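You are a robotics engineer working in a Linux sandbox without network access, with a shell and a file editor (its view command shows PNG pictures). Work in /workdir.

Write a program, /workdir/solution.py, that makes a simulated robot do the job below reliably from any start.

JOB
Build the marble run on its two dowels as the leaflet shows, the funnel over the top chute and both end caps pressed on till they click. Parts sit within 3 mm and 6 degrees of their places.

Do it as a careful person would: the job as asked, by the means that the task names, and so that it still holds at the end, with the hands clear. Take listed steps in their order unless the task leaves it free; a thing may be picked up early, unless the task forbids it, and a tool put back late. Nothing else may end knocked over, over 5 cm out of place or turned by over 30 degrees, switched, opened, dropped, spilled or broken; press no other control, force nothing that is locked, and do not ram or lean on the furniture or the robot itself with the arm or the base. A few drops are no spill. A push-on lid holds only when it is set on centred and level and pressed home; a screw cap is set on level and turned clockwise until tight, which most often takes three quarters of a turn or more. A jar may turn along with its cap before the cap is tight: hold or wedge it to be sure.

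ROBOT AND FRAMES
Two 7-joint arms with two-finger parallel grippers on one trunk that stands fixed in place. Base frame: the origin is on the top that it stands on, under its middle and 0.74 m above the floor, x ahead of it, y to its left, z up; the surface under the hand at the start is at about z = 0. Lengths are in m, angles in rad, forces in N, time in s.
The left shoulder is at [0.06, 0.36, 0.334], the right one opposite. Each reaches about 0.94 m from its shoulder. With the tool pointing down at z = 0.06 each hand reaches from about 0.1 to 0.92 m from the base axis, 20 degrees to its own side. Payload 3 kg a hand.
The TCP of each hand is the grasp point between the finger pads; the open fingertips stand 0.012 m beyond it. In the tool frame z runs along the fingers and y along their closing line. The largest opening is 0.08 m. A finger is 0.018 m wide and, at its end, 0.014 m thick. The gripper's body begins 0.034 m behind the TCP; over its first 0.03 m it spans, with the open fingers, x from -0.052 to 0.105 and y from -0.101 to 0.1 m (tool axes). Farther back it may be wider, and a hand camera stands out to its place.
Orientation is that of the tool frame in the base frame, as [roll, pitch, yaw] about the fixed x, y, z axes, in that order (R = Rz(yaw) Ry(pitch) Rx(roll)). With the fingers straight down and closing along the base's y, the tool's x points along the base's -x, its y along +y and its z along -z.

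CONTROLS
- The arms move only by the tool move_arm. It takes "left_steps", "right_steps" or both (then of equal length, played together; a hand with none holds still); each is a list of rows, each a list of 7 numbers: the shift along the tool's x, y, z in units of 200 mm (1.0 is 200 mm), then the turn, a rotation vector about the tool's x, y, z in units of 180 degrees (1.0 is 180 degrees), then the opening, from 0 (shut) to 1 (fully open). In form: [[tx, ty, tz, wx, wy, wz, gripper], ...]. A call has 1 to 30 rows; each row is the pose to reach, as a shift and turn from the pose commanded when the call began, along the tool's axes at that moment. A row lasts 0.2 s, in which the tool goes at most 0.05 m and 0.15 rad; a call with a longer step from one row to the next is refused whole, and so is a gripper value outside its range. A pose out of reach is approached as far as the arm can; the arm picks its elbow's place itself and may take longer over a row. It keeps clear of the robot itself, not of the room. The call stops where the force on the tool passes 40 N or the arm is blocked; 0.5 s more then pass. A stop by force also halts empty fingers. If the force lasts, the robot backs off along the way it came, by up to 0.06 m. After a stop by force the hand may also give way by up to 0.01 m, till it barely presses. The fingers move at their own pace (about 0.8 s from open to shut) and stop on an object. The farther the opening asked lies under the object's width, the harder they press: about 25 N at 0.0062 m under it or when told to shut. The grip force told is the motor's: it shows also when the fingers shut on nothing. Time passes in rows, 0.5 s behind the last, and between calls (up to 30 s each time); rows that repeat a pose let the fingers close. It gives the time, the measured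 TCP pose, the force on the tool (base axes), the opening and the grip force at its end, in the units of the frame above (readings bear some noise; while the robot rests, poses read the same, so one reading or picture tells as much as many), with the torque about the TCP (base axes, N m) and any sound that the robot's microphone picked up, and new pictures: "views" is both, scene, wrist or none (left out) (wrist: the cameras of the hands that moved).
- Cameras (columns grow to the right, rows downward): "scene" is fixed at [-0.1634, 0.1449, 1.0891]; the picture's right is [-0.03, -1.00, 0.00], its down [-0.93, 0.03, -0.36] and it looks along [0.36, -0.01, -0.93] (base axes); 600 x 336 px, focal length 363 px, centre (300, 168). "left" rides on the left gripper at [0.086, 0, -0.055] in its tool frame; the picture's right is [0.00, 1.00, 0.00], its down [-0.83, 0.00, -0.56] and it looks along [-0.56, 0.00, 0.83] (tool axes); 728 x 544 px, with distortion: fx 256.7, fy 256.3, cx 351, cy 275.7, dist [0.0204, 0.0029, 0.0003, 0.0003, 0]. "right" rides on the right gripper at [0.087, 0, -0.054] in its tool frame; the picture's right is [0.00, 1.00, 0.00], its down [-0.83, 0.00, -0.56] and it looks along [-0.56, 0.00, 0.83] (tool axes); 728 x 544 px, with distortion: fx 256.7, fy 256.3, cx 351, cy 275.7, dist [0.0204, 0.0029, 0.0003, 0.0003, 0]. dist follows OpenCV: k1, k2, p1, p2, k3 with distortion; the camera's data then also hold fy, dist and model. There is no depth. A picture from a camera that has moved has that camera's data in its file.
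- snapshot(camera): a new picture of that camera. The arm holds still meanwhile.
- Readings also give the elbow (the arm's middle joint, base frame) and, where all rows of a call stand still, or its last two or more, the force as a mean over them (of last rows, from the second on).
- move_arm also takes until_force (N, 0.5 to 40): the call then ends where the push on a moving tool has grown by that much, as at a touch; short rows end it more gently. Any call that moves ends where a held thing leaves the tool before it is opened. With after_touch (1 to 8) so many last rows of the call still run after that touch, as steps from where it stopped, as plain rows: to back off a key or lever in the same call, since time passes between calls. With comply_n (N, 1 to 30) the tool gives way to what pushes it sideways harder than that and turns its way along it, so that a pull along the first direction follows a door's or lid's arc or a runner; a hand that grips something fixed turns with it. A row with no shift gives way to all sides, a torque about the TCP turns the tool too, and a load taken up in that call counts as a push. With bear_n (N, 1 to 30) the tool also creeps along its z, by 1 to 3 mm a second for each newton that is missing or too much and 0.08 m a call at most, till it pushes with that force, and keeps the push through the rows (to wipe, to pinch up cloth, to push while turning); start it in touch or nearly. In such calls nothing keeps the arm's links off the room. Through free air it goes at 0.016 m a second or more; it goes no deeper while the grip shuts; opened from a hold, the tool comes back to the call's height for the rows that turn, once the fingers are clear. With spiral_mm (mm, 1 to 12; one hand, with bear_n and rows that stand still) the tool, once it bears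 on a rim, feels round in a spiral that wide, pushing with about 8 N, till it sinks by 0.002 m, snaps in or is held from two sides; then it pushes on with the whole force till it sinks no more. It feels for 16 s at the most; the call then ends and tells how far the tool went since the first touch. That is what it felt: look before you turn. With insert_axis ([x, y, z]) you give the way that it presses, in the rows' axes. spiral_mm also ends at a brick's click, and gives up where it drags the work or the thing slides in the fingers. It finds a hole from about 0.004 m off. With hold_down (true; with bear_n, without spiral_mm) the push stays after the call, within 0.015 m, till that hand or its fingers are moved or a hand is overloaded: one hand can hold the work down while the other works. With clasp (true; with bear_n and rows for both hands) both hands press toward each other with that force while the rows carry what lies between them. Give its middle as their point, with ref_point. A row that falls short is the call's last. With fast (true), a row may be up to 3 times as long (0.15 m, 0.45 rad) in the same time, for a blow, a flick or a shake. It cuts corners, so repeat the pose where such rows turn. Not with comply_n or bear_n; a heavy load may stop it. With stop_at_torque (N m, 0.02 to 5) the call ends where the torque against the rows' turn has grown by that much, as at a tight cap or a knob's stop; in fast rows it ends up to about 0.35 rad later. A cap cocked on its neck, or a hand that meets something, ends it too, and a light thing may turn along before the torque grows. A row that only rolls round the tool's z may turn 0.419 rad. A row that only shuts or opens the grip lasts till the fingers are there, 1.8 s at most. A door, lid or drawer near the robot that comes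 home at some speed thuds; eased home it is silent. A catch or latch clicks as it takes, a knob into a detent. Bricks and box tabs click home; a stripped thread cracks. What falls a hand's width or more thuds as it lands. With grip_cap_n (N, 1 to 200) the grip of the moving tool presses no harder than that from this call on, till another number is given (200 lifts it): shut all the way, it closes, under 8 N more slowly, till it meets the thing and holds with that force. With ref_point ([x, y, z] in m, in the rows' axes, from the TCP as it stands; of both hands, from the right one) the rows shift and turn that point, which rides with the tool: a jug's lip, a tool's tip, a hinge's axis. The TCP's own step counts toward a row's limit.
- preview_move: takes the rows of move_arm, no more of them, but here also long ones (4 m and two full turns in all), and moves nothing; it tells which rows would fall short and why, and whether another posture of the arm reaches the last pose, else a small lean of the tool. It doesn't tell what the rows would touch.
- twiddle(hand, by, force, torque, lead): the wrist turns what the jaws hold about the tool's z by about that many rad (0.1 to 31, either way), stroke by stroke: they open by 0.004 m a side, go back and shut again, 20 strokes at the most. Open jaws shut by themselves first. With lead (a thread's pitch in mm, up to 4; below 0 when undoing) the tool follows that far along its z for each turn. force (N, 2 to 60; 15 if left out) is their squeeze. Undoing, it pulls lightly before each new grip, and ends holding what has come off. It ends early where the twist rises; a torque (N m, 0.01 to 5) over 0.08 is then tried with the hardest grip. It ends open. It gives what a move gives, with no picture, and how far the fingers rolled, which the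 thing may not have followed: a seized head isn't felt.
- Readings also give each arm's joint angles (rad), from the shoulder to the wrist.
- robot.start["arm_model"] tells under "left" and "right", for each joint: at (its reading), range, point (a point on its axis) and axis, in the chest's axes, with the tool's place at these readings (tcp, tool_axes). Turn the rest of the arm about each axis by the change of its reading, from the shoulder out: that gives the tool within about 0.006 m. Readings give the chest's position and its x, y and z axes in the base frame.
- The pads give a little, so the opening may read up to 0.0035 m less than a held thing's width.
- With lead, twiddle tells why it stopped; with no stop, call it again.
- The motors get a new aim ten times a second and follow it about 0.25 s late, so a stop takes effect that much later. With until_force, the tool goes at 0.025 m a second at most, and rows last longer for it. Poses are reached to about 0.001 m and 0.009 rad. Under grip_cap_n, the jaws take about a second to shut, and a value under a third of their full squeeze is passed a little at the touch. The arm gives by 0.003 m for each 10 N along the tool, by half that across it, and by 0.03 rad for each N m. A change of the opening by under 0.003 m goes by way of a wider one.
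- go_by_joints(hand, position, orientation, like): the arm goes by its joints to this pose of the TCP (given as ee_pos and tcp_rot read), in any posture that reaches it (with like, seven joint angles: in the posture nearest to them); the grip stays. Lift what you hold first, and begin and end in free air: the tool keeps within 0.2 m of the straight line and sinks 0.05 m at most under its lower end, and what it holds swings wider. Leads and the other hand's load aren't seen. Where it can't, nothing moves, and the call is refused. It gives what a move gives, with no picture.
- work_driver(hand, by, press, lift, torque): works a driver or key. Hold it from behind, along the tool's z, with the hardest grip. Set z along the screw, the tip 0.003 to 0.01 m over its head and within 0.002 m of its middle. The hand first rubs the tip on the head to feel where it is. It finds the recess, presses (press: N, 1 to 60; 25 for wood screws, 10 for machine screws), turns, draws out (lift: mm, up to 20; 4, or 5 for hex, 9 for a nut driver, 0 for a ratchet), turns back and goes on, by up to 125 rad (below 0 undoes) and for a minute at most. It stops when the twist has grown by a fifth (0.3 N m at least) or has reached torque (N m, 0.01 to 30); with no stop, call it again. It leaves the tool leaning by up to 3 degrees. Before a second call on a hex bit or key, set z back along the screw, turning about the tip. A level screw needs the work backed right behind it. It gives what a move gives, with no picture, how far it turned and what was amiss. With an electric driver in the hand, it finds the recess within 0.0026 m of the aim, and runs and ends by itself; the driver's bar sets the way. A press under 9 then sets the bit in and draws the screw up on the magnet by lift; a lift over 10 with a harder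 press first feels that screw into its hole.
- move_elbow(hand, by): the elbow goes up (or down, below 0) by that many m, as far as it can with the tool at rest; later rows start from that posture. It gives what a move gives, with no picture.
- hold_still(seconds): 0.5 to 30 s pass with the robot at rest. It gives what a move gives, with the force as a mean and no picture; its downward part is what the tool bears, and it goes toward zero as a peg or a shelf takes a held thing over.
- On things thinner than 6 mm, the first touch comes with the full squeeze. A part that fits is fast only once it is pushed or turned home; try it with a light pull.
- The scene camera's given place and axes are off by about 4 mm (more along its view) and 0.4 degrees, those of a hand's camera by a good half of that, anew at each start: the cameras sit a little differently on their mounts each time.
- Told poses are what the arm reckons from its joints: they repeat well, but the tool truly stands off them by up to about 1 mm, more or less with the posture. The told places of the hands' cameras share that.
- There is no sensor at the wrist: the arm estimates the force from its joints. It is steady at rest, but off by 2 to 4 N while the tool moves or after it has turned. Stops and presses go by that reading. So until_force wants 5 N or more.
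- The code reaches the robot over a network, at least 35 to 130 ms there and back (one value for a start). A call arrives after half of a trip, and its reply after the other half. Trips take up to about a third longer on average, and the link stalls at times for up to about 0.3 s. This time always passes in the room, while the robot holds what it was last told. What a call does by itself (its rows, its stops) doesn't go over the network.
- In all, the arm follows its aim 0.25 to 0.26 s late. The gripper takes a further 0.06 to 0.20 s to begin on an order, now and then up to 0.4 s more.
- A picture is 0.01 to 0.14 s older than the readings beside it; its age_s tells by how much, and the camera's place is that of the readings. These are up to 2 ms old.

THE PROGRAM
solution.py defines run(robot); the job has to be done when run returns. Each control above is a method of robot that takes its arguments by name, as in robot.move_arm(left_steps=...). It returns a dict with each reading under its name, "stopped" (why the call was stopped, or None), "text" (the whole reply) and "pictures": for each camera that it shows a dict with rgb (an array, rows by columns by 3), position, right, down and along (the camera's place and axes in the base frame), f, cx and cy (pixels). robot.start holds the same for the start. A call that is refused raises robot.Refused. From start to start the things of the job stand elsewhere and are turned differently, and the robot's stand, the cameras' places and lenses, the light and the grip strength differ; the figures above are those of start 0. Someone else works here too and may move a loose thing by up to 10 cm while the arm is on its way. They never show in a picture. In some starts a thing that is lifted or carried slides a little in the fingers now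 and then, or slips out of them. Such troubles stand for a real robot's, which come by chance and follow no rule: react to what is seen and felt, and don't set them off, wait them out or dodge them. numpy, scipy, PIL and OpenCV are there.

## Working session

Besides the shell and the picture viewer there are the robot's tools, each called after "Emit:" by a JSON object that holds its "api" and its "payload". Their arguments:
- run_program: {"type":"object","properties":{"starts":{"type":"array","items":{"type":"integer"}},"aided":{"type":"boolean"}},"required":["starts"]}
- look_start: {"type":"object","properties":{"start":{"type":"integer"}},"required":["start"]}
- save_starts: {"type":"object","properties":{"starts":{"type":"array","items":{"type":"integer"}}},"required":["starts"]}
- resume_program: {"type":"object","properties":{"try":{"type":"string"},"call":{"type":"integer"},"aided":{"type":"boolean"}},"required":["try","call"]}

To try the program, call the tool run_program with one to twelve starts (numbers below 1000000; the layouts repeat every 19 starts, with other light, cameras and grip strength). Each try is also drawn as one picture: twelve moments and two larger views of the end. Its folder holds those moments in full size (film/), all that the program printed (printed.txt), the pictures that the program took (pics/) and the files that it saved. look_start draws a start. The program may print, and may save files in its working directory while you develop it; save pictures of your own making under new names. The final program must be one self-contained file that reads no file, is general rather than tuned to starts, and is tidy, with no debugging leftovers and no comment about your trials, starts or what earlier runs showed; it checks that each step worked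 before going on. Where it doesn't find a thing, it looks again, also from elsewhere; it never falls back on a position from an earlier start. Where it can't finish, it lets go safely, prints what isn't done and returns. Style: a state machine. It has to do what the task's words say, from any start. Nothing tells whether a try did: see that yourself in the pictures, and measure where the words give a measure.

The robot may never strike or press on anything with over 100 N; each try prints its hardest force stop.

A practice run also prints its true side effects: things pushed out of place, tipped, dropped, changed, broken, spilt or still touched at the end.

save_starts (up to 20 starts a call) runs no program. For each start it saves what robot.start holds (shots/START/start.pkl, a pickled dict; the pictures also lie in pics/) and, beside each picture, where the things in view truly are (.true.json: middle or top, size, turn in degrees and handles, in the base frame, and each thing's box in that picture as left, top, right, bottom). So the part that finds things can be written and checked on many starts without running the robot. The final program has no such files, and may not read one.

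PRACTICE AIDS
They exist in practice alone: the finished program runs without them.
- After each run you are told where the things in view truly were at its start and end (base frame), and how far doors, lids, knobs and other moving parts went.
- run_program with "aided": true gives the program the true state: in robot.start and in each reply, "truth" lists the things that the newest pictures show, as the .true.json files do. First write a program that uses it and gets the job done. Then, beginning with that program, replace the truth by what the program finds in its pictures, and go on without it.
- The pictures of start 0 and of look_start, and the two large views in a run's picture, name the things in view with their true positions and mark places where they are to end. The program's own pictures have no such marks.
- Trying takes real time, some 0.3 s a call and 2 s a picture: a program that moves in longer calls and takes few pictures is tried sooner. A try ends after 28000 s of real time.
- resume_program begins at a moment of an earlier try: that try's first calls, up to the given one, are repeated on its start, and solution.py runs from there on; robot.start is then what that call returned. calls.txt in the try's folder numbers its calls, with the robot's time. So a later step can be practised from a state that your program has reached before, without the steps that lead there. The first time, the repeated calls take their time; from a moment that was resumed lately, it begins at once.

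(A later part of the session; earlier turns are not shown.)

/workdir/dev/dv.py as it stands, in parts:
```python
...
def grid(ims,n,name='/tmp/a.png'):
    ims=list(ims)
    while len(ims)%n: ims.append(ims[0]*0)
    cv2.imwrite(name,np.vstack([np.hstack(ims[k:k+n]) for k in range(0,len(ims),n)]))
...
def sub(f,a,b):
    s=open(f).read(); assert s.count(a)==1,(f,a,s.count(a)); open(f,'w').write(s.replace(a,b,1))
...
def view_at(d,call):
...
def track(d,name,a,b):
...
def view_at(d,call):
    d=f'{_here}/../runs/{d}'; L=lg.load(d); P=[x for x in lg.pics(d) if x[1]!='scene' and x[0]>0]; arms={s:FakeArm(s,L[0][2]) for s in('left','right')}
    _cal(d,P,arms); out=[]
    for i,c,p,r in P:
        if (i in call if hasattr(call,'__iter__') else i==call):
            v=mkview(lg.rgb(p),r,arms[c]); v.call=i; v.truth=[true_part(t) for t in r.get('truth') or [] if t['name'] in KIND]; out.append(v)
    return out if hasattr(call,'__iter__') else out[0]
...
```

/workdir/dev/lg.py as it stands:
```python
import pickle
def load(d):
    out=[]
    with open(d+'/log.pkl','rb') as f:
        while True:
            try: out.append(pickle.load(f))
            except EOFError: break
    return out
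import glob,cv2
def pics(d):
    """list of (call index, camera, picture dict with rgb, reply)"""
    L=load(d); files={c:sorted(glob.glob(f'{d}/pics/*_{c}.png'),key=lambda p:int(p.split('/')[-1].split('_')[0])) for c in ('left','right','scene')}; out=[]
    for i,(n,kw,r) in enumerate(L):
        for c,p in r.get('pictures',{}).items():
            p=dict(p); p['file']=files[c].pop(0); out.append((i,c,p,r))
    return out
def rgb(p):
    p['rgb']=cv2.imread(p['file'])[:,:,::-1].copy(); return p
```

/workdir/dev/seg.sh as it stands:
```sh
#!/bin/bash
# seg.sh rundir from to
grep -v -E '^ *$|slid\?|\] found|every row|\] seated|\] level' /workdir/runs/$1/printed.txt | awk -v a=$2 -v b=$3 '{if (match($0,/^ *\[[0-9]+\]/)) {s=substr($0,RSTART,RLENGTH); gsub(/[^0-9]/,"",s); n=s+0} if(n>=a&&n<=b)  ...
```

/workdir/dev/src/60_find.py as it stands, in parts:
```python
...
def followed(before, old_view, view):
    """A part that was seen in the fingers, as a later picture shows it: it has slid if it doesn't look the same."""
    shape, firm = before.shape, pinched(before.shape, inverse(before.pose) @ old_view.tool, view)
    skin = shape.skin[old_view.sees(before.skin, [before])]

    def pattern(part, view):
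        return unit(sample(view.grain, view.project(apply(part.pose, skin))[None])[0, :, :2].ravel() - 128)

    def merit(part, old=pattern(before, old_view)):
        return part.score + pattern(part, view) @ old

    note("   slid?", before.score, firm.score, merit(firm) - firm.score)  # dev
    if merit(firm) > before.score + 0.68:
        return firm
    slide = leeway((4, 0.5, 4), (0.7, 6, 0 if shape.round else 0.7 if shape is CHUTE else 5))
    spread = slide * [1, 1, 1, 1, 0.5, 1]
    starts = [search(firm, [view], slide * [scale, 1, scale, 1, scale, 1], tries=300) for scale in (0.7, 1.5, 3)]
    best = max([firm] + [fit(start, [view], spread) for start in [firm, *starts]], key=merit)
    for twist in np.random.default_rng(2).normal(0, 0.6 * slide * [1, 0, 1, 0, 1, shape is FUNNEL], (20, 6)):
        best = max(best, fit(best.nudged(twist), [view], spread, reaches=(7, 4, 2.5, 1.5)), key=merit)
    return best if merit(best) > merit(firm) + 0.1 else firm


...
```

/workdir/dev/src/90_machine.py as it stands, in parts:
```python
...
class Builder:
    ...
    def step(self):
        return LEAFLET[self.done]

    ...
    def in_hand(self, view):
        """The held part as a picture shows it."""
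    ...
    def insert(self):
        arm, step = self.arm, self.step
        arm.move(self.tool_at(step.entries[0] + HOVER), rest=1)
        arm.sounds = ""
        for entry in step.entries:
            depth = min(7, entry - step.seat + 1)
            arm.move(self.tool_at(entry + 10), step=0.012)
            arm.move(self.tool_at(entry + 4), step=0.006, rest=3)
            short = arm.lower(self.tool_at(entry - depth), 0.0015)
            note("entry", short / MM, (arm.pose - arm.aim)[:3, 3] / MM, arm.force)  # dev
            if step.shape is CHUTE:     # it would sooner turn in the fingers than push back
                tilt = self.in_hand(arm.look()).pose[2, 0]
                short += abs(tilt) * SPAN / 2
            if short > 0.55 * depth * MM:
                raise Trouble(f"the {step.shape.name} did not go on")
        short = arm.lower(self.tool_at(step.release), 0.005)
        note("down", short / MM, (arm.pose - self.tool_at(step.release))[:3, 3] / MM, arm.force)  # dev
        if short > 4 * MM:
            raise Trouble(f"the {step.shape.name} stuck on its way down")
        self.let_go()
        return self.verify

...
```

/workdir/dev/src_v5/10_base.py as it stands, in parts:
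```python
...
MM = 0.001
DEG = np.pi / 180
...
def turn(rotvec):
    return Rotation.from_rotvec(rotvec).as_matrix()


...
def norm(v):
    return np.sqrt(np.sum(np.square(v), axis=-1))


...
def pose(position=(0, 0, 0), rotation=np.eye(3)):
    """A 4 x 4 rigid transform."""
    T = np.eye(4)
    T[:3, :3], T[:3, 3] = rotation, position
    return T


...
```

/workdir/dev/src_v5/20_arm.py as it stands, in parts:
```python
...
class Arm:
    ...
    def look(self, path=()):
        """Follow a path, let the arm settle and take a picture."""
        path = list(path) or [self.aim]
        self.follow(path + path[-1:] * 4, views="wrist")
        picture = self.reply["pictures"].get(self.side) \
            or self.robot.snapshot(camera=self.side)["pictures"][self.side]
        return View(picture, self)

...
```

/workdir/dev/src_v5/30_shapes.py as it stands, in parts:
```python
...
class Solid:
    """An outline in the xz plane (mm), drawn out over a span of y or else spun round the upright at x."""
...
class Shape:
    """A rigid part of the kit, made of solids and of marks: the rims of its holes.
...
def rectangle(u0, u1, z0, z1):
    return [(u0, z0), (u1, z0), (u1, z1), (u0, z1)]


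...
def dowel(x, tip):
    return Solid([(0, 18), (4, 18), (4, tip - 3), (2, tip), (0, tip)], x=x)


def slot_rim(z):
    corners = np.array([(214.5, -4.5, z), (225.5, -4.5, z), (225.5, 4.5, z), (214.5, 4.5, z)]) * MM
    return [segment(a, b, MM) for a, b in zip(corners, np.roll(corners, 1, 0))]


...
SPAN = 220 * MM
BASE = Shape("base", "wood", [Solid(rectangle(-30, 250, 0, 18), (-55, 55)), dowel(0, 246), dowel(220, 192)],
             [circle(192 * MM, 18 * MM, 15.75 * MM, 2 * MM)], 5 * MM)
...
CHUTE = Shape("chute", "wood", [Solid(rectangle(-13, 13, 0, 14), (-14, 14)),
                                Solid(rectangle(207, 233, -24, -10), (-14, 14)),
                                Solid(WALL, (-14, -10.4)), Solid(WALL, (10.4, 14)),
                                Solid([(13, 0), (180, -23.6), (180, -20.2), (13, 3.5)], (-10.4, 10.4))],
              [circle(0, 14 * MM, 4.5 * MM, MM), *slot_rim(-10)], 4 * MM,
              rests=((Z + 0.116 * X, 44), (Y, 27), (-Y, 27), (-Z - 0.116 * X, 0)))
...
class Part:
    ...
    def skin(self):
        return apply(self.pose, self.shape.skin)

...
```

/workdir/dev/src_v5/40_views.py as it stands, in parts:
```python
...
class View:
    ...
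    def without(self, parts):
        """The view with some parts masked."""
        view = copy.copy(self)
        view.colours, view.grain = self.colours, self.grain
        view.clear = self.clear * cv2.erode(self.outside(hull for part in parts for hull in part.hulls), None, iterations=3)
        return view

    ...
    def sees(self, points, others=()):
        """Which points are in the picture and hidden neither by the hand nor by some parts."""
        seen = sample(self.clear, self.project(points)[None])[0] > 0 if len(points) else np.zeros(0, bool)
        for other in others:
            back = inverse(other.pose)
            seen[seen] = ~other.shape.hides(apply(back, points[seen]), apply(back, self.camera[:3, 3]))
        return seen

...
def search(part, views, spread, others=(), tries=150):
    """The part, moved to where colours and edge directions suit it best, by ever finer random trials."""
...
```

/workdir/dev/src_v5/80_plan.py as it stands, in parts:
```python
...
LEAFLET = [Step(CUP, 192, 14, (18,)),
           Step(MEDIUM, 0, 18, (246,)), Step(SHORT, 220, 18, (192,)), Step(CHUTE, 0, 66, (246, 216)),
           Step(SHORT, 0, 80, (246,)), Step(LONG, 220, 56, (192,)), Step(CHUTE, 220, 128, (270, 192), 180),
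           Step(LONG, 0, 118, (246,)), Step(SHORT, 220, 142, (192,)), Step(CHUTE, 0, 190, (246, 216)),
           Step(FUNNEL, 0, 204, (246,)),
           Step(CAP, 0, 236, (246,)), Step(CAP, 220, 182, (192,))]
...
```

```bash
cd /workdir/dev; grep -c "head pan" ../runs/0*/printed.txt | grep -v ":0"; grep -m3 -B4 "head pan" ../runs/023_start90/printed.txt | cut -c1-200; for s in 97 80 83; do grep -E "STEP|\] level" ../runs/023_start$s/printed.txt | sed -E 's/cost.* to / to /; s/sc 0.00//' | paste - - | cut -c1-190; done
```

```text
../runs/009_start20/printed.txt:17
../runs/010_start29/printed.txt:17
../runs/017_start45/printed.txt:310
../runs/018_start51/printed.txt:29
../runs/020_start71/printed.txt:293
../runs/023_start90/printed.txt:468
  [1] move_arm head pan, tilt: [-0.002, 1.108]
  [2] move_arm head pan, tilt: [-0.002, 1.108]
  [3] move_arm head pan, tilt: [-0.002, 1.108]
[28] STEP 0  left cup  to [364 -35  34] yaw 308 pitch -21	[45] level base [364.7  45.2 123.2] [  0.   0. -90.]  <err [-0.3  0.2  0.2] y-90 t0>
[52] STEP 1  right medium spacer  to [365 155 258] yaw 210 pitch 0	[69] level base [364.9  45.1 123. ] [  0.   0. -90.]  <err [-0.1  0.1  0. ] y-90 t0>
[76] STEP 2  right short spacer  to [365 -65 185] yaw 180 pitch -0	[88] level base [364.7  45.1 123. ] [  0.    0.  -89.9]  <err [-0.3  0.1 -0. ] y-90 t0>
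[95] STEP 3  right chute  to [365  50  69] yaw 270 pitch -10	[106] level base [365.5  45.2 123. ] [  0.    0.  -89.9]  <err [ 0.5  0.2 -0. ] y-90 t0>
[119] STEP 4  right short spacer  to [365 155 240] yaw 15 pitch -21	[130] level base [365.4  46.4 123. ] [  0.   0. -90.]  <err [0.4 0.4 0. ] y-90 t0>
[137] STEP 5  left long spacer  to [365 -64 228] yaw 120 pitch -0	[154] level base [362.7  46.  123.1] [  0.    0.  -90.9]  <err [-0.3  0.   0.1] y-91 t0>
[161] STEP 6  left chute  to [362  26 132] yaw 89 pitch -0	[173] level base [362.9  46.2 122.9] [  0.   0. -91.]  <err [-0.1  0.2 -0.1] y-91 t0>
[185] STEP 7  right long spacer  to [365 156 282] yaw 224 pitch -0	[201] level base [363.3  46.3 123. ] [  0.    0.  -90.9]  <err [ 0.3  0.3 -0. ] y-91 t0>
[208] STEP 8  left short spacer  to [362 -64 192] yaw 149 pitch -21	[225] level base [362.7  46.3 123.1] [  0.    0.  -90.9]  <err [-0.3  0.3  0.1] y-91 t0>
[232] STEP 9  left chute  to [363  53 196] yaw 89 pitch -30	[246] level base [362.9  46.3 123.2] [  0.    0.  -90.9]  <err [-0.1  0.3  0.2] y-91 t0>
[258] STEP 10  right funnel  to [365 156 225] yaw 254 pitch -35	[275] level base [363.6  46.6 123.1] [  0.    0.  -90.8]  <err [0.6 0.6 0.1] y-91 t0>
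[282] STEP 11  right end cap  to [365 157 250] yaw 269 pitch 0	[294] level base [363.7  46.4 123. ] [  0.    0.  -90.8]  <err [ 0.7  0.4 -0. ] y-91 t0>
[311] STEP 12  left end cap  to [362 -64 198] yaw 89 pitch -21	[328] level base [362.4  46.5 123. ] [  0.    0.  -90.9]  <err [-0.6 -0.5 -0. ] y-91 t0>
[29] STEP 0  left cup  to [364 -35  34] yaw 307 pitch -21	[45] level base [364.4  45.1 123.1] [  0.   0. -90.]  <err [-0.6  0.1  0.1] y-90 t0>
[52] STEP 1  left medium spacer  to [364 155 258] yaw 60 pitch -0	[63] level base [364.7  45.1 123. ] [  0.   0. -90.]  <err [-0.3  0.1 -0. ] y-90 t0>
[70] STEP 2  left short spacer  to [365 -65 186] yaw 330 pitch -14	[82] level base [365.   45.3 123. ] [  0.   0. -90.]  <err [ 0.   0.3 -0. ] y-90 t0>
[89] STEP 3  right chute  to [365  85  75] yaw 270 pitch 12	[107] level base [365.4  44.7 122.9] [  0.    0.  -90.1]  <err [ 0.4 -0.3 -0.1] y-90 t0>
[120] STEP 4  left short spacer  to [366 155 246] yaw 105 pitch 0	[138] level base [364.5  45.6 123. ] [  0.    0.  -90.1]  <err [-0.5  0.6 -0. ] y-90 t0>
[145] STEP 5  left long spacer  to [364 -64 228] yaw 90 pitch -0	[156] level base [364.7  45.5 123. ] [  0.    0.  -90.1]  <err [-0.3  0.5 -0. ] y-90 t0>
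[163] STEP 6  right chute  to [365  15 136] yaw 270 pitch -20	[179] level base [365.5  45.1 122.8] [  0.    0.  -90.1]  <err [ 0.5  0.1 -0.2] y-90 t0>
[191] STEP 7  right long spacer  to [366 155 282] yaw 225 pitch -0	[202] level base [365.2  44.6 123. ] [  0.    0.  -90.2]  <err [ 0.2 -0.4 -0. ] y-90 t0>
[209] STEP 8  left short spacer  to [365 -65 192] yaw 75 pitch 14	[225] level base [364.8  45.2 123.2] [  0.   0. -90.]  <err [-0.2  0.2  0.2] y-90 t0>
[232] STEP 9  right chute  to [365  27 192] yaw 270 pitch -20	[249] level base [365.7  44.8 123.2] [  0.    0.  -90.1]  <err [ 0.7 -0.2  0.2] y-90 t0>
[261] STEP 10  right funnel  to [366 155 225] yaw 240 pitch -35	[273] level base [365.5  44.8 123. ] [  0.    0.  -90.1]  <err [ 0.5 -0.2 -0. ] y-90 t0>
[280] STEP 11  right end cap  to [366 155 250] yaw 270 pitch -0	[291] level base [365.6  45.2 123. ] [  0.   0. -90.]  <err [0.6 0.2 0. ] y-90 t0>
[310] STEP 12  right end cap  to [366 -65 198] yaw 270 pitch -14	[322] level base [364.5  45.5 122.9] [  0.    0.  -90.6]  <err [ 0.5 -0.5 -0.1] y-91 t0>
[28] STEP 0  left cup  to [367 -35  34] yaw 233 pitch -21	[44] level base [365.   44.8 123.3] [  0.    0.  -89.9]  <err [-0.  -0.2  0.3] y-90 t0>
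[51] STEP 1  right medium spacer  to [365 155 258] yaw 30 pitch 14	[67] level base [365.6  45.5 123.1] [  0.   0. -90.]  <err [0.6 0.5 0.1] y-90 t0>
[74] STEP 2  right short spacer  to [365 -64 185] yaw 300 pitch 0	[85] level base [365.6  45.  123. ] [  0.    0.  -90.1]  <err [ 0.6 -0.   0. ] y-90 t0>
[92] STEP 3  right chute  to [366  85  75] yaw 270 pitch 12	[105] level base [365.1  45.3 123. ] [  0.   0. -90.]  <err [ 0.1  0.3 -0. ] y-90 t0>
[118] STEP 4  right short spacer  to [365 155 246] yaw 180 pitch -14	[129] level base [365.4  45.  123. ] [  0.   0. -90.]  <err [ 0.4  0.  -0. ] y-90 t0>
[136] STEP 5  left long spacer  to [365 -65 228] yaw 165 pitch -0	[152] level base [364.4  45.2 123. ] [  0.    0.  -89.9]  <err [-0.6  0.2 -0. ] y-90 t0>
[159] STEP 6  left chute  to [364  52 131] yaw 90 pitch -20	[173] level base [364.7  45.8 123.1] [  0.   0. -90.]  <err [-0.3  0.8  0.1] y-90 t0>
[185] STEP 7  left long spacer  to [370 159 282] yaw 30 pitch 75	[198] level base [363.9  45.6 123.3] [  0.    0.  -90.1]  <err [-1.1  0.6  0.3] y-90 t0>
[206] STEP 8  left short spacer  to [364 -64 185] yaw 330 pitch 7	[217] level base [365.4  45.5 123. ] [  0.   0. -90.]  <err [ 0.4  0.5 -0. ] y-90 t0>
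[224] STEP 9  right chute  to [365  27 190] yaw 270 pitch 12	[242] level base [365.5  45.1 123. ] [  0.    0.  -89.9]  <err [0.5 0.1 0. ] y-90 t0>
[254] STEP 10  right funnel  to [365 155 225] yaw 270 pitch -35	[266] level base [365.2  45.1 123.1] [  0.    0.  -89.9]  <err [0.2 0.1 0.1] y-90 t0>
[273] STEP 11  right end cap  to [365 155 250] yaw 270 pitch -0	[285] level base [365.1  45.3 123. ] [  0.   0. -90.]  <err [ 0.1  0.3 -0. ] y-90 t0>
[303] STEP 12  right end cap  to [365 -65 196] yaw 270 pitch -0	[315] level base [364.4  46.3 123. ] [  0.    0.  -90.6]  <err [ 0.4  0.3 -0. ] y-90 t0>
```

```bash
cd /workdir/dev; ./seg.sh 023_start92 28 50; ./seg.sh 023_start92 285 310
```

```text
[29] STEP 0  right cup cost 27.0 w30 pick [248 383  21] yaw 140 pitch -29 grasp [-2  0 20] yaw 360 pitch -29 to [363 165  36] yaw 308 pitch -29
[35] close cup [246.6 384.4   9.3] [ -0.3  -0.  140. ] sc 0.71 <err [-0.4  0.4  0.3] y-170 t0> [-0.1  0.4  0.1]
[37] at pick [-0.3 -0.2 -0.2] 38.00
[38] grip 28.70 [ 0.1 -1.1  0.2]
[38] pinched cup [246.3 383.5   9.3] [ -0.4  -0.  140. ] sc 0.54 <err [-0.7 -0.5  0.3] y-170 t0>
  [40] move_arm right hand out of reach, approached as far as the arm can: row 6 (row 6: the arm would meet the other arm; short by 0.033 m and 0.0 rad)
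Trouble: the right hand fell short of its pose
[46] in hand cup [364.  163.5  50.4] [  0.    0.1 -52.5] sc 0.69 <err [-0.   1.5  0.4] y-3 t0> [-1.   0.1  0.3] [ 0.   0.1 -0. ] 28.70
[46] retarget inf
Trouble: the cup can't go to its place as it is held
[46] retarget 4.90
  [49] move_arm stopped in row 12 (right hand): TOUCH
[288] close chute [256.5 465.8  34.7] [  -0.4    0.  -174.4] sc 0.58 <err [-0.5 -0.2  0.7] y-174 t0> [ 0.2 -0.1  0.5]
[290] at pick [ 0.4 -0.2 -0.1] 33.30
[291] grip 26.80 [0.6 0.8 0.5]
[291] pinched chute [256.5 465.7  35.1] [  -0.5    0.1 -174.4] sc 0.58 <err [-0.5  0.7  1.1] y-174 t0>
[292] vantages 3.25 [   0.    0.  120. -120.]
[295] in hand chute [484.9 124.4 286.1] [  0.3  -0.  -89.8] sc 0.58 <err [-0.1 -0.6  1.1] y-90 t1> [-0.3 -0.1  0.1] [ 0.2  0.2 -0. ] 26.80
[295] retarget 3.01
[295] base base [364.3 244.4 123.2] [ -0.1   0.2 -90.1] sc 0.68 <err [-0.7 -0.6  0.2] y-90 t0> [-0.6  0.7  0.4]
[299] entry 0.10 [ 0.3 -0.2  0.1] [ 0.2  0.5 -0.7]
[300] in hand chute [364.7 244.1 236.9] [  0.3   0.  -89.9] sc 0.56 <err [-0.3 -0.9  0.9] y-90 t1> [-0.2 -0.1 -0.3] [ 0.1  0.  -0.1] 26.80
[303] entry 0.29 [ 0.1 -0.   0.3] [ 1.4  1.6 -2.7]
[304] in hand chute [366.6 241.7 218. ] [  0.1  -5.9 -88.6] sc 0.20 <err [ 1.6 -2.3 11. ] y-90 t1> [ 2.7 -0.6 -0.5] [ 0.2 -5.6  1.4] 26.80
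Trouble: the chute sits awry in the fingers
[304] retarget 15.84
```

```bash
cd /workdir/dev; grep -E "^\[(2[789].|30.)\].*(STEP|slid)" ../runs/023_start92/printed.txt | cut -c1-200; cat > t33.py <<'E'
from dv import *
vs=view_at('023_start92',[291,295,300,304])
grid([v.rgb[:,:,::-1] for v in vs],2)
track('023_start97','base',128,156)
E
python t33.py | cut -c1-170
```

```text
[274]    slid? 0.54 0.54 0.88
[281] STEP 9  left chute cost 16.6 w28 pick [304 471  46] yaw 6 pitch 12 grasp [62  0 10] yaw 180 pitch 12 to [365 292 200] yaw 90 pitch 12
[295]    slid? 0.58 0.58 0.71
[300]    slid? 0.58 0.56 0.66
[304]    slid? 0.58 0.18 0.18
128 379.6 [485.5 116.   45.3] [0.3, 1.2, -0.6] w 0.0194 43.8 ([365.0, 46.0, 123.0], -90.0, 0, [-94.6, 48.2, -119.1]) 
129 385.5 [305.7 156.4 303.4] [-0.9, 1.3, -1.9] w 0.0194 44.0 ([365.0, 46.0, 123.0], -90.0, 0, [-37.5, 122.2, 178.6]) 
130 387.1 [305.7 156.3 303.4] [-0.1, 1.3, -2.8] w 0.0194 43.7 ([365.0, 46.0, 123.0], -90.0, 0, [-37.4, 122.1, 178.6]) 
131 388.6 [366.1 157.4 282.9] [0.8, 2.3, -1.6] w 0.0194 43.8 ([365.0, 46.0, 123.0], -90.0, 0, [-84.8, 107.1, 139.0]) 
132 389.6 [365.9 157.2 271. ] [-0.8, 1.6, -1.2] w 0.0194 44.0 ([365.0, 46.0, 123.0], -90.0, 0, [-80.7, 107.1, 127.7]) 
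133 391.2 [365.9 157.3 265.2] [-0.5, 2.3, -0.3] w 0.0194 44.2 ([365.0, 46.0, 123.0], -90.0, 0, [-78.6, 107.2, 122.2]) 
134 393.9 [365.9 156.8 254.5] [-0.1, -1.6, 0.3] w 0.0194 44.2 ([364.0, 46.0, 123.0], -91.0, 0, [-75.6, 106.4, 111.9]) 
135 395.4 [366.  157.  239.2] [-1.6, -0.4, -0.9] w 0.0194 44.1 ([363.0, 46.0, 123.0], -91.0, 0, [-71.2, 106.3, 97.2]) 
136 396.9 [366.  157.  239.2] [-1.3, -0.3, -1.3] w 0.0284 0.1 ([363.0, 46.0, 123.0], -91.0, 0, [-71.2, 106.3, 97.2]) thud
137 398.7 [366.3 157.2 278.6] [0.5, 0.7, -0.9] w 0.0284 0.0 ([363.0, 46.0, 123.0], -91.0, 0, [-85.5, 106.4, 134.0]) 
138 408.6 [ 411.1 -206.7  340.9] [-0.4, 0.5, -4.4] w 0.0284 0.1 None 
139 415.2 [-112.3 -707.4  343. ] [-3.0, 2.5, -8.6] w 0.0284 0.1 None 
140 416.8 [-299.3 -661.7  342.9] [-0.1, 1.7, -10.2] w 0.0284 0.0 None 
142 425.1 [430.  361.  338.7] [1.5, -2.9, 2.9] w 0.0479 0.1 None 
144 430.9 [ 359.3 -164.8  339.7] [1.7, -1.8, 1.1] w 0.0479 0.1 None 
146 433.6 [ 287.6 -164.2  339.7] [2.4, -2.3, 1.2] w 0.0479 0.1 None 
148 436.2 [ 288.  -164.7  111.7] [0.3, -1.1, 2.6] w 0.0479 0.1 None 
149 437.9 [ 286.6 -165.3   89.9] [1.2, -1.9, 1.7] w 0.0279 0.1 None 
150 440.3 [ 286.7 -165.3   61.7] [-0.3, 0.9, -0.3] w 0.0279 0.1 None 
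151 442.7 [ 286.7 -165.3   61.7] [-0.4, 1.1, -0.3] w 0.0194 43.8 None 
152 444.2 [ 287.2 -165.6   91.6] [0.2, -0.6, -1.0] w 0.0194 44.1 None 
153 448.7 [ 365.2 -123.1  291.3] [0.7, 0.0, -0.1] w 0.0194 44.0 ([363.0, 46.0, 123.0], -91.0, 0, [148.4, 83.8, 167.0]) 
154 450.5 [ 425.2 -123.4  290.6] [0.3, -0.6, -0.9] w 0.0194 44.0 ([363.0, 46.0, 123.0], -91.0, 0, [178.9, 32.1, 166.2]) 
155 452.2 [360.6 -63.8 270.5] [0.1, -0.4, -0.7] w 0.0194 43.8 ([363.0, 46.0, 123.0], -91.0, 0, [94.7, 57.8, 146.6]) 
156 453.2 [361.3 -63.5 258.9] [1.1, -0.6, 0.6] w 0.0194 43.5 ([363.0, 46.0, 123.0], -91.0, 0, [94.6, 57.2, 135.0]) 
```

View /tmp/a.png

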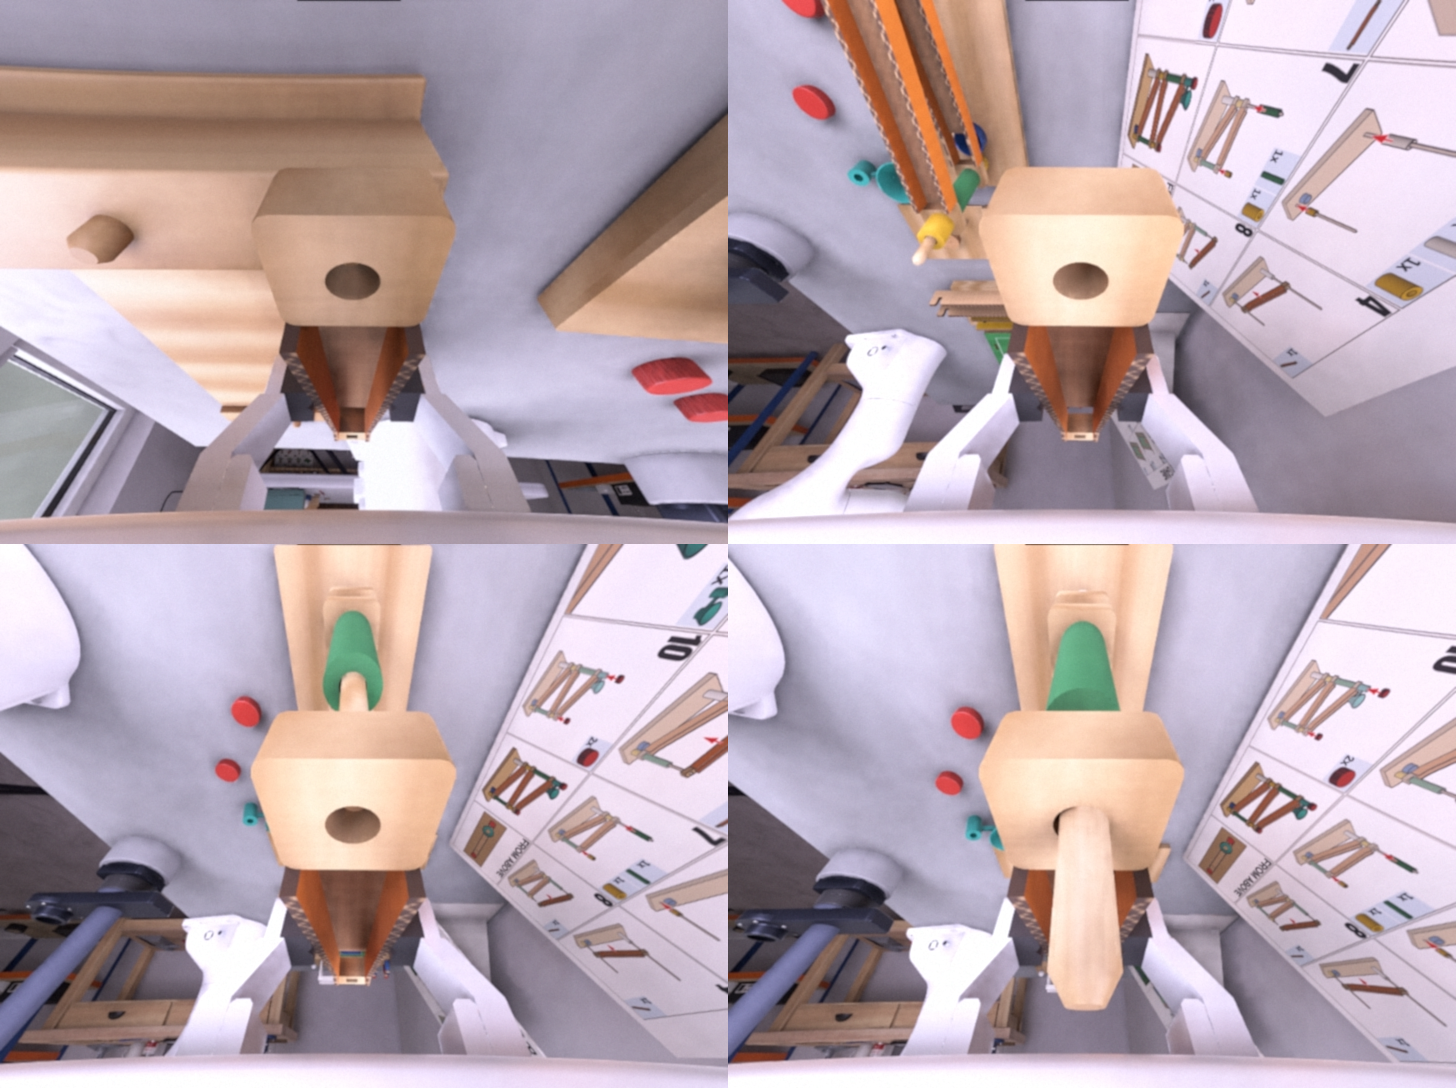

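```bash
cd /workdir/dev; cat > t33.py <<'E'
from dv import *
import re
def P(r,s): return pose(r[s+'_ee_pos'],Rotation.from_euler('xyz',r[s+'_tcp_rot']).as_matrix())
for d in sorted(glob.glob('../runs/0[12]*')):
    if not os.path.exists(d+'/log.pkl') or 'out of reach' not in open(d+'/printed.txt').read(): continue
    L=lg.load(d)
    for s in ('left','right'):
        aim=P(L[0][2],s); alt=None
        for i,(n,kw,r) in enumerate(L):
            if n!='move_arm' or s+'_steps' not in kw or 'text' not in r: continue
            rows=kw[s+'_steps']; row=np.array(rows[-1]); D=pose(row[:3]*.2,turn(row[3:6]*np.pi)); aim=aim@D
            if alt is not None:
                alt=alt@D
                if len(rows)>3 and rows[-1]==rows[-4] and not r['stopped']: E.append(np.r_[(P(r,s)-aim)[:3,3],(P(r,s)-alt)[:3,3]]/MM)
            if alt is not None and (r['stopped'] or 'out of reach' in r['text'] or len(E)>4):
                if E: print('    reset/kept',np.round(norm(np.array(E).reshape(-1,2,3)).mean(0),1),len(E))
                alt=None
            if 'out of reach' in r['text']:
                print(d[8:],i,len(rows),re.search(r'can: ([^(]*)',r['text'])[1],np.round(norm((P(r,s)-aim)[:3,3])/MM,1),'now the measured' in r['text']); alt=aim; E=[]
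            if r['stopped'] or 'out of reach' in r['text']: aim=P(r,s)
E
python t33.py | cut -c1-170 | tail -40
```

```text
014_start23 171 30 row 3  312.5 False
017_start38 276 30 row 14  175.4 False
    reset/kept [646.6 601.8] 1
017_start38 279 29 row 2  646.6 False
    reset/kept [ 576.3 1179. ] 1
017_start38 282 28 row 2  576.3 False
    reset/kept [ 643.9 1174. ] 1
017_start38 285 29 row 2  643.9 False
    reset/kept [ 605.6 1211.9] 1
017_start38 288 29 row 2  605.6 False
017_start41 83 24 row 14  164.0 False
    reset/kept [  1.9 195.4] 5
017_start41 107 24 row 14  162.0 False
    reset/kept [  1.1 212.6] 5
017_start41 131 24 row 14  162.7 False
    reset/kept [  2.  207.1] 5
017_start41 155 24 row 14  164.0 False
    reset/kept [  0.9 200.5] 5
017_start41 179 24 row 14  164.0 False
017_start46 424 30 row 24  249.3 False
    reset/kept [  0.8 309.7] 5
017_start46 436 30 row 24  248.2 False
017_start47 88 5 row 2  5.5 False
    reset/kept [0.9 5.6] 5
017_start47 116 5 row 2  4.6 False
    reset/kept [1.1 5.1] 5
017_start47 144 5 row 2  4.7 False
    reset/kept [2.1 5.1] 5
017_start47 174 10 row 1  30.1 False
    reset/kept [ 1.3 30.4] 5
017_start47 202 5 row 2  7.3 False
023_start92 40 30 row 6  253.8 False
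    reset/kept [  0.6 396.5] 1
```

```bash
cd /workdir/dev; python - <<'E'
from dv import sub
sub('src/90_machine.py','''                tilt = self.in_hand(arm.look()).pose[2, 0]
                short += abs(tilt) * SPAN / 2
''','''                view = arm.look().without([Part(dowel_top(max(step.entries[0] - entry - 7, 1)), self.base.pose)])
                short += abs(self.in_hand(view).pose[2, 0]) * SPAN / 2
''')
sub('src/30_shapes.py','''def slot_rim(z):''','''def dowel_top(length):
    """Wraps what stands out of a chute of the tall dowel."""
    return Shape("dowel", "wood", [Solid(rectangle(0, 5, 246 - length, 246))])


def slot_rim(z):''')
sub('src/60_find.py','''    skin = shape.skin[old_view.sees(before.skin, [before])]''','''    skin = shape.skin[old_view.sees(before.skin, [before]) & view.sees(firm.skin)]''')
E
cat > t35.py <<'E'
from dv import *
import re,sys
note=lambda *a:None
import dv; dv.note=note
def part_of(shape,m):
    R=Rotation.from_euler('xyz',np.array(m[2].split(),float),degrees=True).as_matrix(); return Part(shape,pose(np.array(m[1].split(),float)*MM-R@shape.middle,R),float(m[3]))
pat=r' \[(.*?)\] \[(.*?)\] sc (\S+)'
for d in sys.argv[1:]:
    n=0
    for l in open(d+'/printed.txt'):
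        c=re.match(r'\[(\d+)\]',l)
        if not c: continue
        c=int(c[1])
        if m:=re.search(r'STEP (\d+)',l): step=LEAFLET[int(m[1])]
        if m:=re.search('pinched chute'+pat,l): first=part_of(CHUTE,m),view_at(os.path.basename(d),c)
        if m:=re.search('level base'+pat,l): base=part_of(BASE,m); n=0
        if '] entry' in l: n+=1
        if '] vantages' in l: n=0
        if n and (m:=re.search('in hand chute'+pat,l)):
            v=view_at(os.path.basename(d),c); p=followed(*first,v.without([Part(dowel_top(max(step.entries[0]-step.entries[n-1]-7,1)),base.pose)]))
            old=part_of(CHUTE,m); print(d[-2:],c,n,f'{old.pose[2,0]/DEG:.1f} {old.score:.2f} -> {p.pose[2,0]/DEG:.1f} {p.score:.2f}',end=' | ')
    print(flush=True)
E
./two.sh t35.py ../runs/023*
```

```text
80 112 1 0.0 0.62 -> 0.0 0.62 | 80 116 2 -0.2 0.55 -> -0.2 0.56 | 80 184 1 0.1 0.68 -> 0.1 0.69 | 80 188 2 -0.0 0.68 -> 0.0 0.68 | 80 254 1 -0.2 0.74 -> -0.2 0.74 | 80 258 2 0.1 0.70 -> 0.1 0.70 | 
81 151 1 -0.1 0.64 -> -0.1 0.64 | 81 155 2 0.1 0.60 -> 0.1 0.60 | 81 223 1 0.0 0.76 -> -0.1 0.76 | 81 227 2 -0.1 0.69 -> -0.2 0.71 | 81 298 1 0.2 0.62 -> 0.2 0.62 | 81 302 2 0.1 0.65 -> -0.0 0.65 | 
82 125 1 -0.1 0.68 -> -0.0 0.67 | 82 129 2 -0.1 0.66 -> -0.1 0.66 | 82 243 1 -0.3 0.69 -> -0.2 0.69 | 82 247 2 0.3 0.68 -> 0.2 0.69 | 82 309 1 0.0 0.67 -> 0.1 0.67 | 82 313 2 0.2 0.61 -> 0.2 0.65 | 
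83 110 1 0.1 0.64 -> 0.1 0.64 | 83 114 2 -0.2 0.60 -> -0.2 0.61 | 83 178 1 0.2 0.70 -> 0.2 0.69 | 83 182 2 -0.4 0.67 -> -0.5 0.70 | 83 247 1 -0.1 0.62 -> -0.1 0.61 | 83 251 2 0.1 0.57 -> -0.1 0.60 | 
88 117 1 0.0 0.57 -> 0.0 0.57 | 88 121 2 0.1 0.60 -> 0.1 0.61 | 88 179 1 0.4 0.73 -> 0.1 0.73 | 88 183 2 -0.4 0.69 -> -0.4 0.73 | 88 249 1 -0.1 0.58 -> -0.1 0.59 | 88 253 2 -0.1 0.58 -> -0.1 0.59 | 
89 136 1 -0.4 0.57 -> -0.6 0.57 | 89 140 2 -0.2 0.50 -> -0.5 0.52 | 89 203 1 -0.0 0.72 -> -0.1 0.72 | 89 207 2 -0.3 0.63 -> -0.1 0.65 | 89 275 1 -0.0 0.59 -> -0.0 0.58 | 89 279 2 -0.0 0.51 -> 0.0 0.54 | 
90 157 1 -0.2 0.70 -> -0.2 0.68 | 90 161 2 0.0 0.64 -> 0.0 0.69 | 90 228 1 -0.1 0.71 -> -0.1 0.71 | 90 232 2 0.0 0.68 -> -0.0 0.68 | 90 384 1 0.3 0.71 -> 0.3 0.71 | 90 388 2 0.4 0.68 -> 0.4 0.69 | 
91 111 1 0.3 0.71 -> 0.3 0.71 | 91 115 2 0.2 0.70 -> 0.2 0.71 | 91 179 1 -0.0 0.68 -> 0.1 0.67 | 91 183 2 -0.1 0.63 -> 0.1 0.67 | 91 245 1 -0.2 0.67 -> -0.2 0.67 | 91 249 2 -0.2 0.67 -> -0.2 0.67 | 
92 153 1 -0.0 0.63 -> -0.2 0.62 | 92 157 2 -0.1 0.63 -> -0.1 0.63 | 92 227 1 -0.1 0.71 -> 0.2 0.70 | 92 231 2 -0.1 0.68 -> -0.2 0.68 | 92 300 1 0.0 0.56 -> -0.0 0.55 | 92 304 2 5.9 0.20 -> 0.2 0.48 | 92 356 1 -0.0 0.56 -> 0.0 0.55 | 92 360 2 0.1 0.48 -> 0.1 0.54 | 
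94 120 1 0.3 0.71 -> 0.3 0.71 | 94 124 2 0.3 0.68 -> 0.3 0.71 | 94 190 1 0.1 0.73 -> 0.0 0.72 | 94 194 2 -0.2 0.65 -> 0.0 0.69 | 94 258 1 0.3 0.75 -> 0.3 0.75 | 94 262 2 0.3 0.78 -> 0.3 0.78 | 
96 151 1 0.2 0.63 -> 0.1 0.64 | 96 155 2 0.1 0.60 -> 0.0 0.61 | 96 222 1 -0.3 0.64 -> -0.3 0.64 | 96 226 2 0.0 0.63 -> 0.0 0.63 | 96 291 1 0.3 0.62 -> 0.2 0.60 | 96 295 2 0.3 0.56 -> 0.1 0.56 | 
97 111 1 0.2 0.62 -> 0.2 0.62 | 97 115 2 0.2 0.62 -> 0.3 0.61 | 97 178 1 0.0 0.57 -> 0.0 0.57 | 97 182 2 0.0 0.58 -> 0.0 0.58 | 97 251 1 -0.1 0.61 -> -0.1 0.61 | 97 255 2 0.1 0.57 -> 0.1 0.60 | 
```

```bash
cd /workdir/dev; sed -i "s/|\\\\\] level'/|\\\\] level|1.108\\\\]\$'/" seg.sh; for a in "81 88 100" "82 172 191" "90 268 293" "90 320 335" "96 84 101"; do set -- $a; echo "== $1"; W=180 ./seg.sh 023_start$1 $2 $3 | grep -v "1.108\]$"; done
```

```text
== 81
  [88] move_arm heard: thud
[89] verify short spacer [ 365.6 -115.3   29.4] [ -0.    0.  -90.1] sc 0.61 <err [-0.4 -0.3 -0.6] y96 t0>
[89] STEP 3  left chute cost 9.7 w28 pick [326 235  33] yaw 360 pitch 12 grasp [150   0  -3] yaw 180 pitch 12 to [365 -45  63] yaw 90 pitch 12
[95] close chute [365.4 234.7  33.8] [ -0.   -0.3 179.9] sc 0.68 <err [ 0.4 -0.3 -0.2] y-180 t0> [-0.2 -0.3  0.3]
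[97] at pick [-0.5  0.4 -0.1] 33.20
[98] grip 26.40 [ 1.2 -2.8  0.8]
[98] pinched chute [365.5 234.3  33.8] [  0.1  -0.3 179.9] sc 0.69 <err [ 0.5 -0.7 -0.2] y-180 t0>
[99] vantages 3.46 [-120. -120.  -60.  120.]
  [100] move_arm stopped in row 2 (left hand): the held thing left the tool
Trouble: stopped in row 2 (left hand): the held thing left the tool
== 82
[172] entry 0.23 [0.3 0.1 0.2] [ 0.  -1.3  0.6]
[173] down 0.23 [ 0.3 -0.   0.2] [-0.3  0.8 -0.6]
  [174] move_arm heard: thud
[175] verify long spacer [364.  -64.2  92.2] [ -0.   0. -90.] sc 0.64 <err [-1.   0.8  0.2] y-175 t0>
[175] STEP 6  right chute cost 2.2 w28 pick [321 278  41] yaw 6 pitch -20 grasp [103   0   5] yaw 180 pitch -20 to [364  39 133] yaw 270 pitch -20
[186] close chute [315.5 277.2  33.8] [   0.    -0.4 -174.3] sc 0.58 <err [ 0.5 -0.8 -0.2] y-174 t0> [ 1.4 -0.3 -0.6]
[188] at pick [-0.1  0.2  0.5] 33.20
[189] grip 26.40 [-0.2  2.8 -1.4]
[189] pinched chute [315.2 277.8  33.9] [   0.4    0.  -174.3] sc 0.60 <err [ 0.2 -0.2 -0.1] y-174 t0>
[190] vantages 1.34 [-120.   60.  120.   60.]
  [191] move_arm heard: thud | stopped in row 17 (right hand): the held thing left the tool
Trouble: stopped in row 17 (right hand): the held thing left the tool
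== 90
[268] grip 18.60 [-0.5  0.  -1.5]
[268] pinched short spacer [ 129.9 -123.    12. ] [ -0.2   0.  150.2] sc 0.57 <err [ 0.9 -0.  -0. ] y134 t1>
[269] vantages 0.24 [60.  0. 60.  0.]
[271] in hand short spacer [ 425.9 -115.1  246.6] [  -0.2    0.1 -179.9] sc 0.63 <err [ 0.9 -0.1 -0.4] y164 t0> [ 0.1 -0.1  0.1] [-0.1  0.   0. ] 18.60
[271] retarget 1.09
[271] base base [365.2  -4.6 123.3] [  0.1   0.1 -90. ] sc 0.85 <err [0.2 0.4 0.3] y-90 t0> [-0.2  0.9  0.3]
[275] entry 0.09 [0.4 0.2 0.1] [-0.9 -1.  -0.1]
[276] down 0.29 [0.5 0.2 0.3] [ 0.7  1.  -0.6]
[278] verify short spacer [ 365.2 -114.5  154.4] [  0.  -0. -90.] sc 0.60 <err [ 0.2 -0.5  0.4] y163 t0>
[278] STEP 9  right chute cost 0.9 w28 pick [329 298  39] yaw 168 pitch -20 grasp [117   0   3] yaw 0 pitch -20 to [365 -12 193] yaw 270 pitch -20
[288] close chute [335.3 296.4  34.6] [ -0.2   0.1 168.3] sc 0.68 <err [0.3 0.4 0.6] y168 t0> [-0.7 -0.1  0.8]
[290] at pick [ 0.2 -0.4 -0. ] 33.30
[291] grip 27.00 [0.5 0.3 0.5]
[291] pinched chute [335.2 296.2  34.8] [  0.2  -0.2 168.3] sc 0.73 <err [0.2 0.2 0.8] y168 t0>
[292] vantages 1.65 [-120.   60.  120.   60.]
  [293] move_arm head pan, tilt: [-0.002, 1.108] | stopped in row 11 (right hand): the held thing left the tool
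Trouble: stopped in row 11 (right hand): the held thing left the tool
== 90
[320] STEP 9  right chute cost 0.9 w28 pick [330 299  38] yaw 168 pitch -20 grasp [117   0   3] yaw 0 pitch -20 to [365 -11 193] yaw 270 pitch -20
[330] close chute [335.5 297.4  34.7] [  0.    0.1 168.3] sc 0.70 <err [-0.5  0.4  0.7] y168 t0> [-1.  -0.3  1.4]
[332] at pick [ 0.3 -0.2  0.3] 33.60
[333] grip 26.70 [-1.6 -0.9  1.5]
[333] pinched chute [335.7 297.4  34.6] [ -0.3  -0.2 168.3] sc 0.74 <err [-0.3  0.4  0.6] y168 t0>
[334] vantages 1.80 [-120.   60.  120.   60.]
  [335] move_arm head pan, tilt: [-0.002, 1.108] | heard: thud | stopped in row 17 (right hand): the held thing left the tool
Trouble: stopped in row 17 (right hand): the held thing left the tool
== 96
[87] entry 0.09 [ 0.3 -0.3  0.1] [-1.7 -0.3  0. ]
[88] down 0.29 [ 0.3 -0.2  0.3] [ 1.   0.  -0.4]
  [89] move_arm heard: thud
[90] verify short spacer [365.4 -65.4  30.3] [  0.  -0. -90.] sc 0.53 <err [ 0.4 -0.4  0.3] y-119 t0>
[90] STEP 3  left chute cost 13.8 w4 pick [340 284  36] yaw 0 pitch 12 grasp [150 -12   1] yaw 180 pitch 12 to [353   5  67] yaw 90 pitch 12
[96] close chute [380.3 272.6  33.2] [   0.1   -0.6 -179.7] sc 0.56 <err [ 0.3  0.6 -0.8] y-180 t0> [0.3 0.7 0. ]
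[98] at pick [ 0.4  0.4 -0.3] 9.40
[99] grip 2.60 [ 1.  -0.5  0.4]
[99] pinched chute [380.1 273.6  33.6] [   0.1   -0.1 -179.6] sc 0.53 <err [ 0.1  0.6 -0.4] y-180 t0>
[100] vantages 2.15 [  60. -120.   60.  120.]
  [101] move_arm stopped in row 9 (left hand): the held thing left the tool
Trouble: stopped in row 9 (left hand): the held thing left the tool
```

```bash
cd /workdir/dev; cat > t33.py <<'E'
from dv import *
for s,a,b in ((81,98,102),(82,189,193),(90,291,296),(90,333,338),(96,99,104)):
    print(s); track(f'023_start{s}','marble chute',a,b)
E
python t33.py | cut -c1-170; grep -h "left the tool" ../runs/0*/printed.txt | grep -c move_arm; for d in ../runs/0*; do awk -v d=$d '/STEP/{s=$0} /move_arm.*left the tool/{print substr(d,9), substr(s,1,60), substr($0,index($0,"stopped"),20)}' $d/printed.txt; done
```

```text
81
98 295.9 [325.  235.1  32.8] [1.2, -2.8, 0.8] w 0.0264 42.2 ([365.0, 235.0, 34.0], -180.0, 0, [38.9, 0.0, -9.3]) 
99 297.4 [324.9 234.8  62.9] [-1.1, -0.3, -0.8] w 0.0148 0.0 ([364.0, 235.0, 34.0], -180.0, 0, [44.1, -0.5, 20.4]) 
100 298.5 [324.5 234.5  78.3] [-0.6, -1.3, 0.4] w 0.0 30.3 ([364.0, 235.0, 34.0], -180.0, 0, [47.7, -0.9, 35.3]) 
101 299.7 [324.3 234.7  78.2] [-0.9, -1.7, 0.1] w 0.0 29.7 ([364.0, 235.0, 34.0], -180.0, 0, [47.8, -0.7, 35.2]) 
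102 301.3 [324.3 234.7  78.1] [-0.9, -2.0, -0.1] w 0.034 0.1 ([364.0, 235.0, 34.0], -180.0, 0, [47.8, -0.7, 35.1]) 
82
189 539.4 [322.4 278.1  41.8] [-0.2, 2.8, -1.4] w 0.0264 45.0 ([315.0, 278.0, 34.0], -174.0, 0, [-9.6, -0.7, 4.8]) 
190 540.8 [322.5 277.9  71.7] [0.8, 1.7, -2.2] w 0.0264 45.0 ([315.0, 278.0, 64.0], -174.0, 0, [-9.6, -0.9, 4.7]) 
191 544.7 [360.1 234.7 340.4] [-1.6, 1.1, -0.8] w 0.0 34.2 ([345.0, 264.0, 18.0], 168.0, 9, [-25.8, -18.6, 322.5]) thud
192 545.9 [360.2 234.6 340.3] [-1.0, 1.0, -0.8] w 0.0 33.2 ([345.0, 264.0, 18.0], 168.0, 9, [-25.9, -18.6, 322.4]) 
193 547.4 [360.2 234.6 340.2] [-0.9, 1.0, -0.9] w 0.0341 0.1 ([345.0, 264.0, 18.0], 168.0, 9, [-25.9, -18.6, 322.3]) 
90
291 893.4 [328.6 297.4  38.7] [0.5, 0.3, 0.5] w 0.027 36.6 ([335.0, 296.0, 34.0], 168.0, 0, [-7.8, -0.0, 2.2]) 
292 895.0 [328.1 297.1  69.1] [1.2, 0.3, -0.1] w 0.027 37.4 ([335.0, 296.0, 64.0], 168.0, 0, [-8.3, 0.4, 2.4]) 
293 897.8 [343.2 280.4 340.5] [0.4, -0.6, 0.1] w 0.0 27.2 ([336.0, 297.0, 34.0], 168.0, 0, [-50.6, 13.4, 302.5]) 
294 899.0 [343.4 280.8 340. ] [0.6, -0.8, -0.3] w 0.0 27.0 ([336.0, 297.0, 34.0], 168.0, 0, [-50.9, 12.9, 302.0]) 
295 900.7 [343.4 280.8 339.9] [0.8, -1.0, -0.3] w 0.0339 0.1 ([336.0, 297.0, 34.0], 168.0, 0, [-50.9, 12.9, 301.9]) 
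296 901.5 [343.4 280.8 339.9] [0.7, -1.2, -0.1] w 0.0339 0.0 ([336.0, 297.0, 34.0], 168.0, 0, [-50.9, 12.9, 301.9]) 
90
333 1035.0 [329.  298.6  38.5] [-1.6, -0.9, 1.5] w 0.0267 37.4 ([336.0, 297.0, 34.0], 168.0, 0, [-8.3, -0.2, 1.8]) 
334 1036.6 [328.7 298.8  68.8] [-0.9, 0.9, -1.4] w 0.0267 37.5 ([335.0, 297.0, 64.0], 168.0, 0, [-7.8, -0.6, 2.3]) 
335 1040.6 [360.  189.2 339.9] [-1.3, 3.4, -0.3] w 0.0 29.1 ([365.0, -4.0, 126.0], 90.0, 0, [71.9, -180.8, 212.7]) thud
336 1041.8 [359.6 189.7 339.5] [-0.6, 3.8, 0.3] w 0.0 28.9 ([365.0, -4.0, 126.0], 90.0, 0, [71.5, -181.4, 212.3]) 
337 1043.5 [359.7 189.7 339.4] [-0.5, 3.8, 0.4] w 0.0339 0.0 ([365.0, -4.0, 126.0], 90.0, 0, [71.6, -181.4, 212.2]) 
338 1044.3 [359.6 189.7 339.5] [-0.5, 3.9, 0.3] w 0.0339 0.1 ([365.0, -4.0, 126.0], 90.0, 0, [71.5, -181.4, 212.3]) 
96
99 303.7 [340.7 284.9  36.2] [1.0, -0.5, 0.4] w 0.0026 24.1 ([380.0, 273.0, 34.0], -180.0, 0, [38.8, 12.2, -5.9]) 
100 305.2 [340.1 285.1  66.6] [1.4, -0.9, -0.1] w 0.0026 24.2 ([379.0, 273.0, 65.0], -179.0, 0, [38.3, 12.4, -6.4]) 
101 307.6 [345.5 284.8 340.8] [0.9, -1.6, -0.2] w 0.0 16.9 ([380.0, 224.0, 34.0], -180.0, 0, [79.5, 59.2, 298.6]) 
102 308.8 [345.5 284.9 341.3] [0.8, -1.2, 0.1] w 0.0 17.0 ([380.0, 224.0, 34.0], -180.0, 0, [79.9, 59.3, 299.0]) 
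103 310.4 [345.5 284.9 341.3] [1.0, -1.3, 0.1] w 0.01 0.0 ([380.0, 224.0, 34.0], -180.0, 0, [79.9, 59.3, 299.0]) 
104 311.2 [345.3 285.  340.1] [1.1, -1.1, 0.2] w 0.01 0.1 ([380.0, 224.0, 34.0], -180.0, 0, [79.9, 59.4, 297.8]) 
9
012_start21 [24] STEP 0 left cup cost 7.3 pick [227  89  20] yaw 120 pit stopped in row 3 (le
017_start46 [343] STEP 12  left end cap cost 4.3 pick [463 126  17] yaw  stopped in row 21 (l
019_start72 [28] STEP 0  left cup cost 6.5 w30 pick [191  91  20] yaw 10 stopped in row 9 (le
020_start77 [85] STEP 3  left chute cost 12.6 w28 pick [339 272  33] yaw stopped in row 30 (l
023_start81 [89] STEP 3  left chute cost 9.7 w28 pick [326 235  33] yaw  stopped in row 2 (le
023_start82 [175] STEP 6  right chute cost 2.2 w28 pick [321 278  41] ya stopped in row 17 (r
023_start90 [278] STEP 9  right chute cost 0.9 w28 pick [329 298  39] ya stopped in row 11 (r
023_start90 [320] STEP 9  right chute cost 0.9 w28 pick [330 299  38] ya stopped in row 17 (r
023_start96 [90] STEP 3  left chute cost 13.8 w4 pick [340 284  36] yaw  stopped in row 9 (leawk: fatal: cannot open file `../runs/002_start3/printed.txt' for reading: No such file or directory
```

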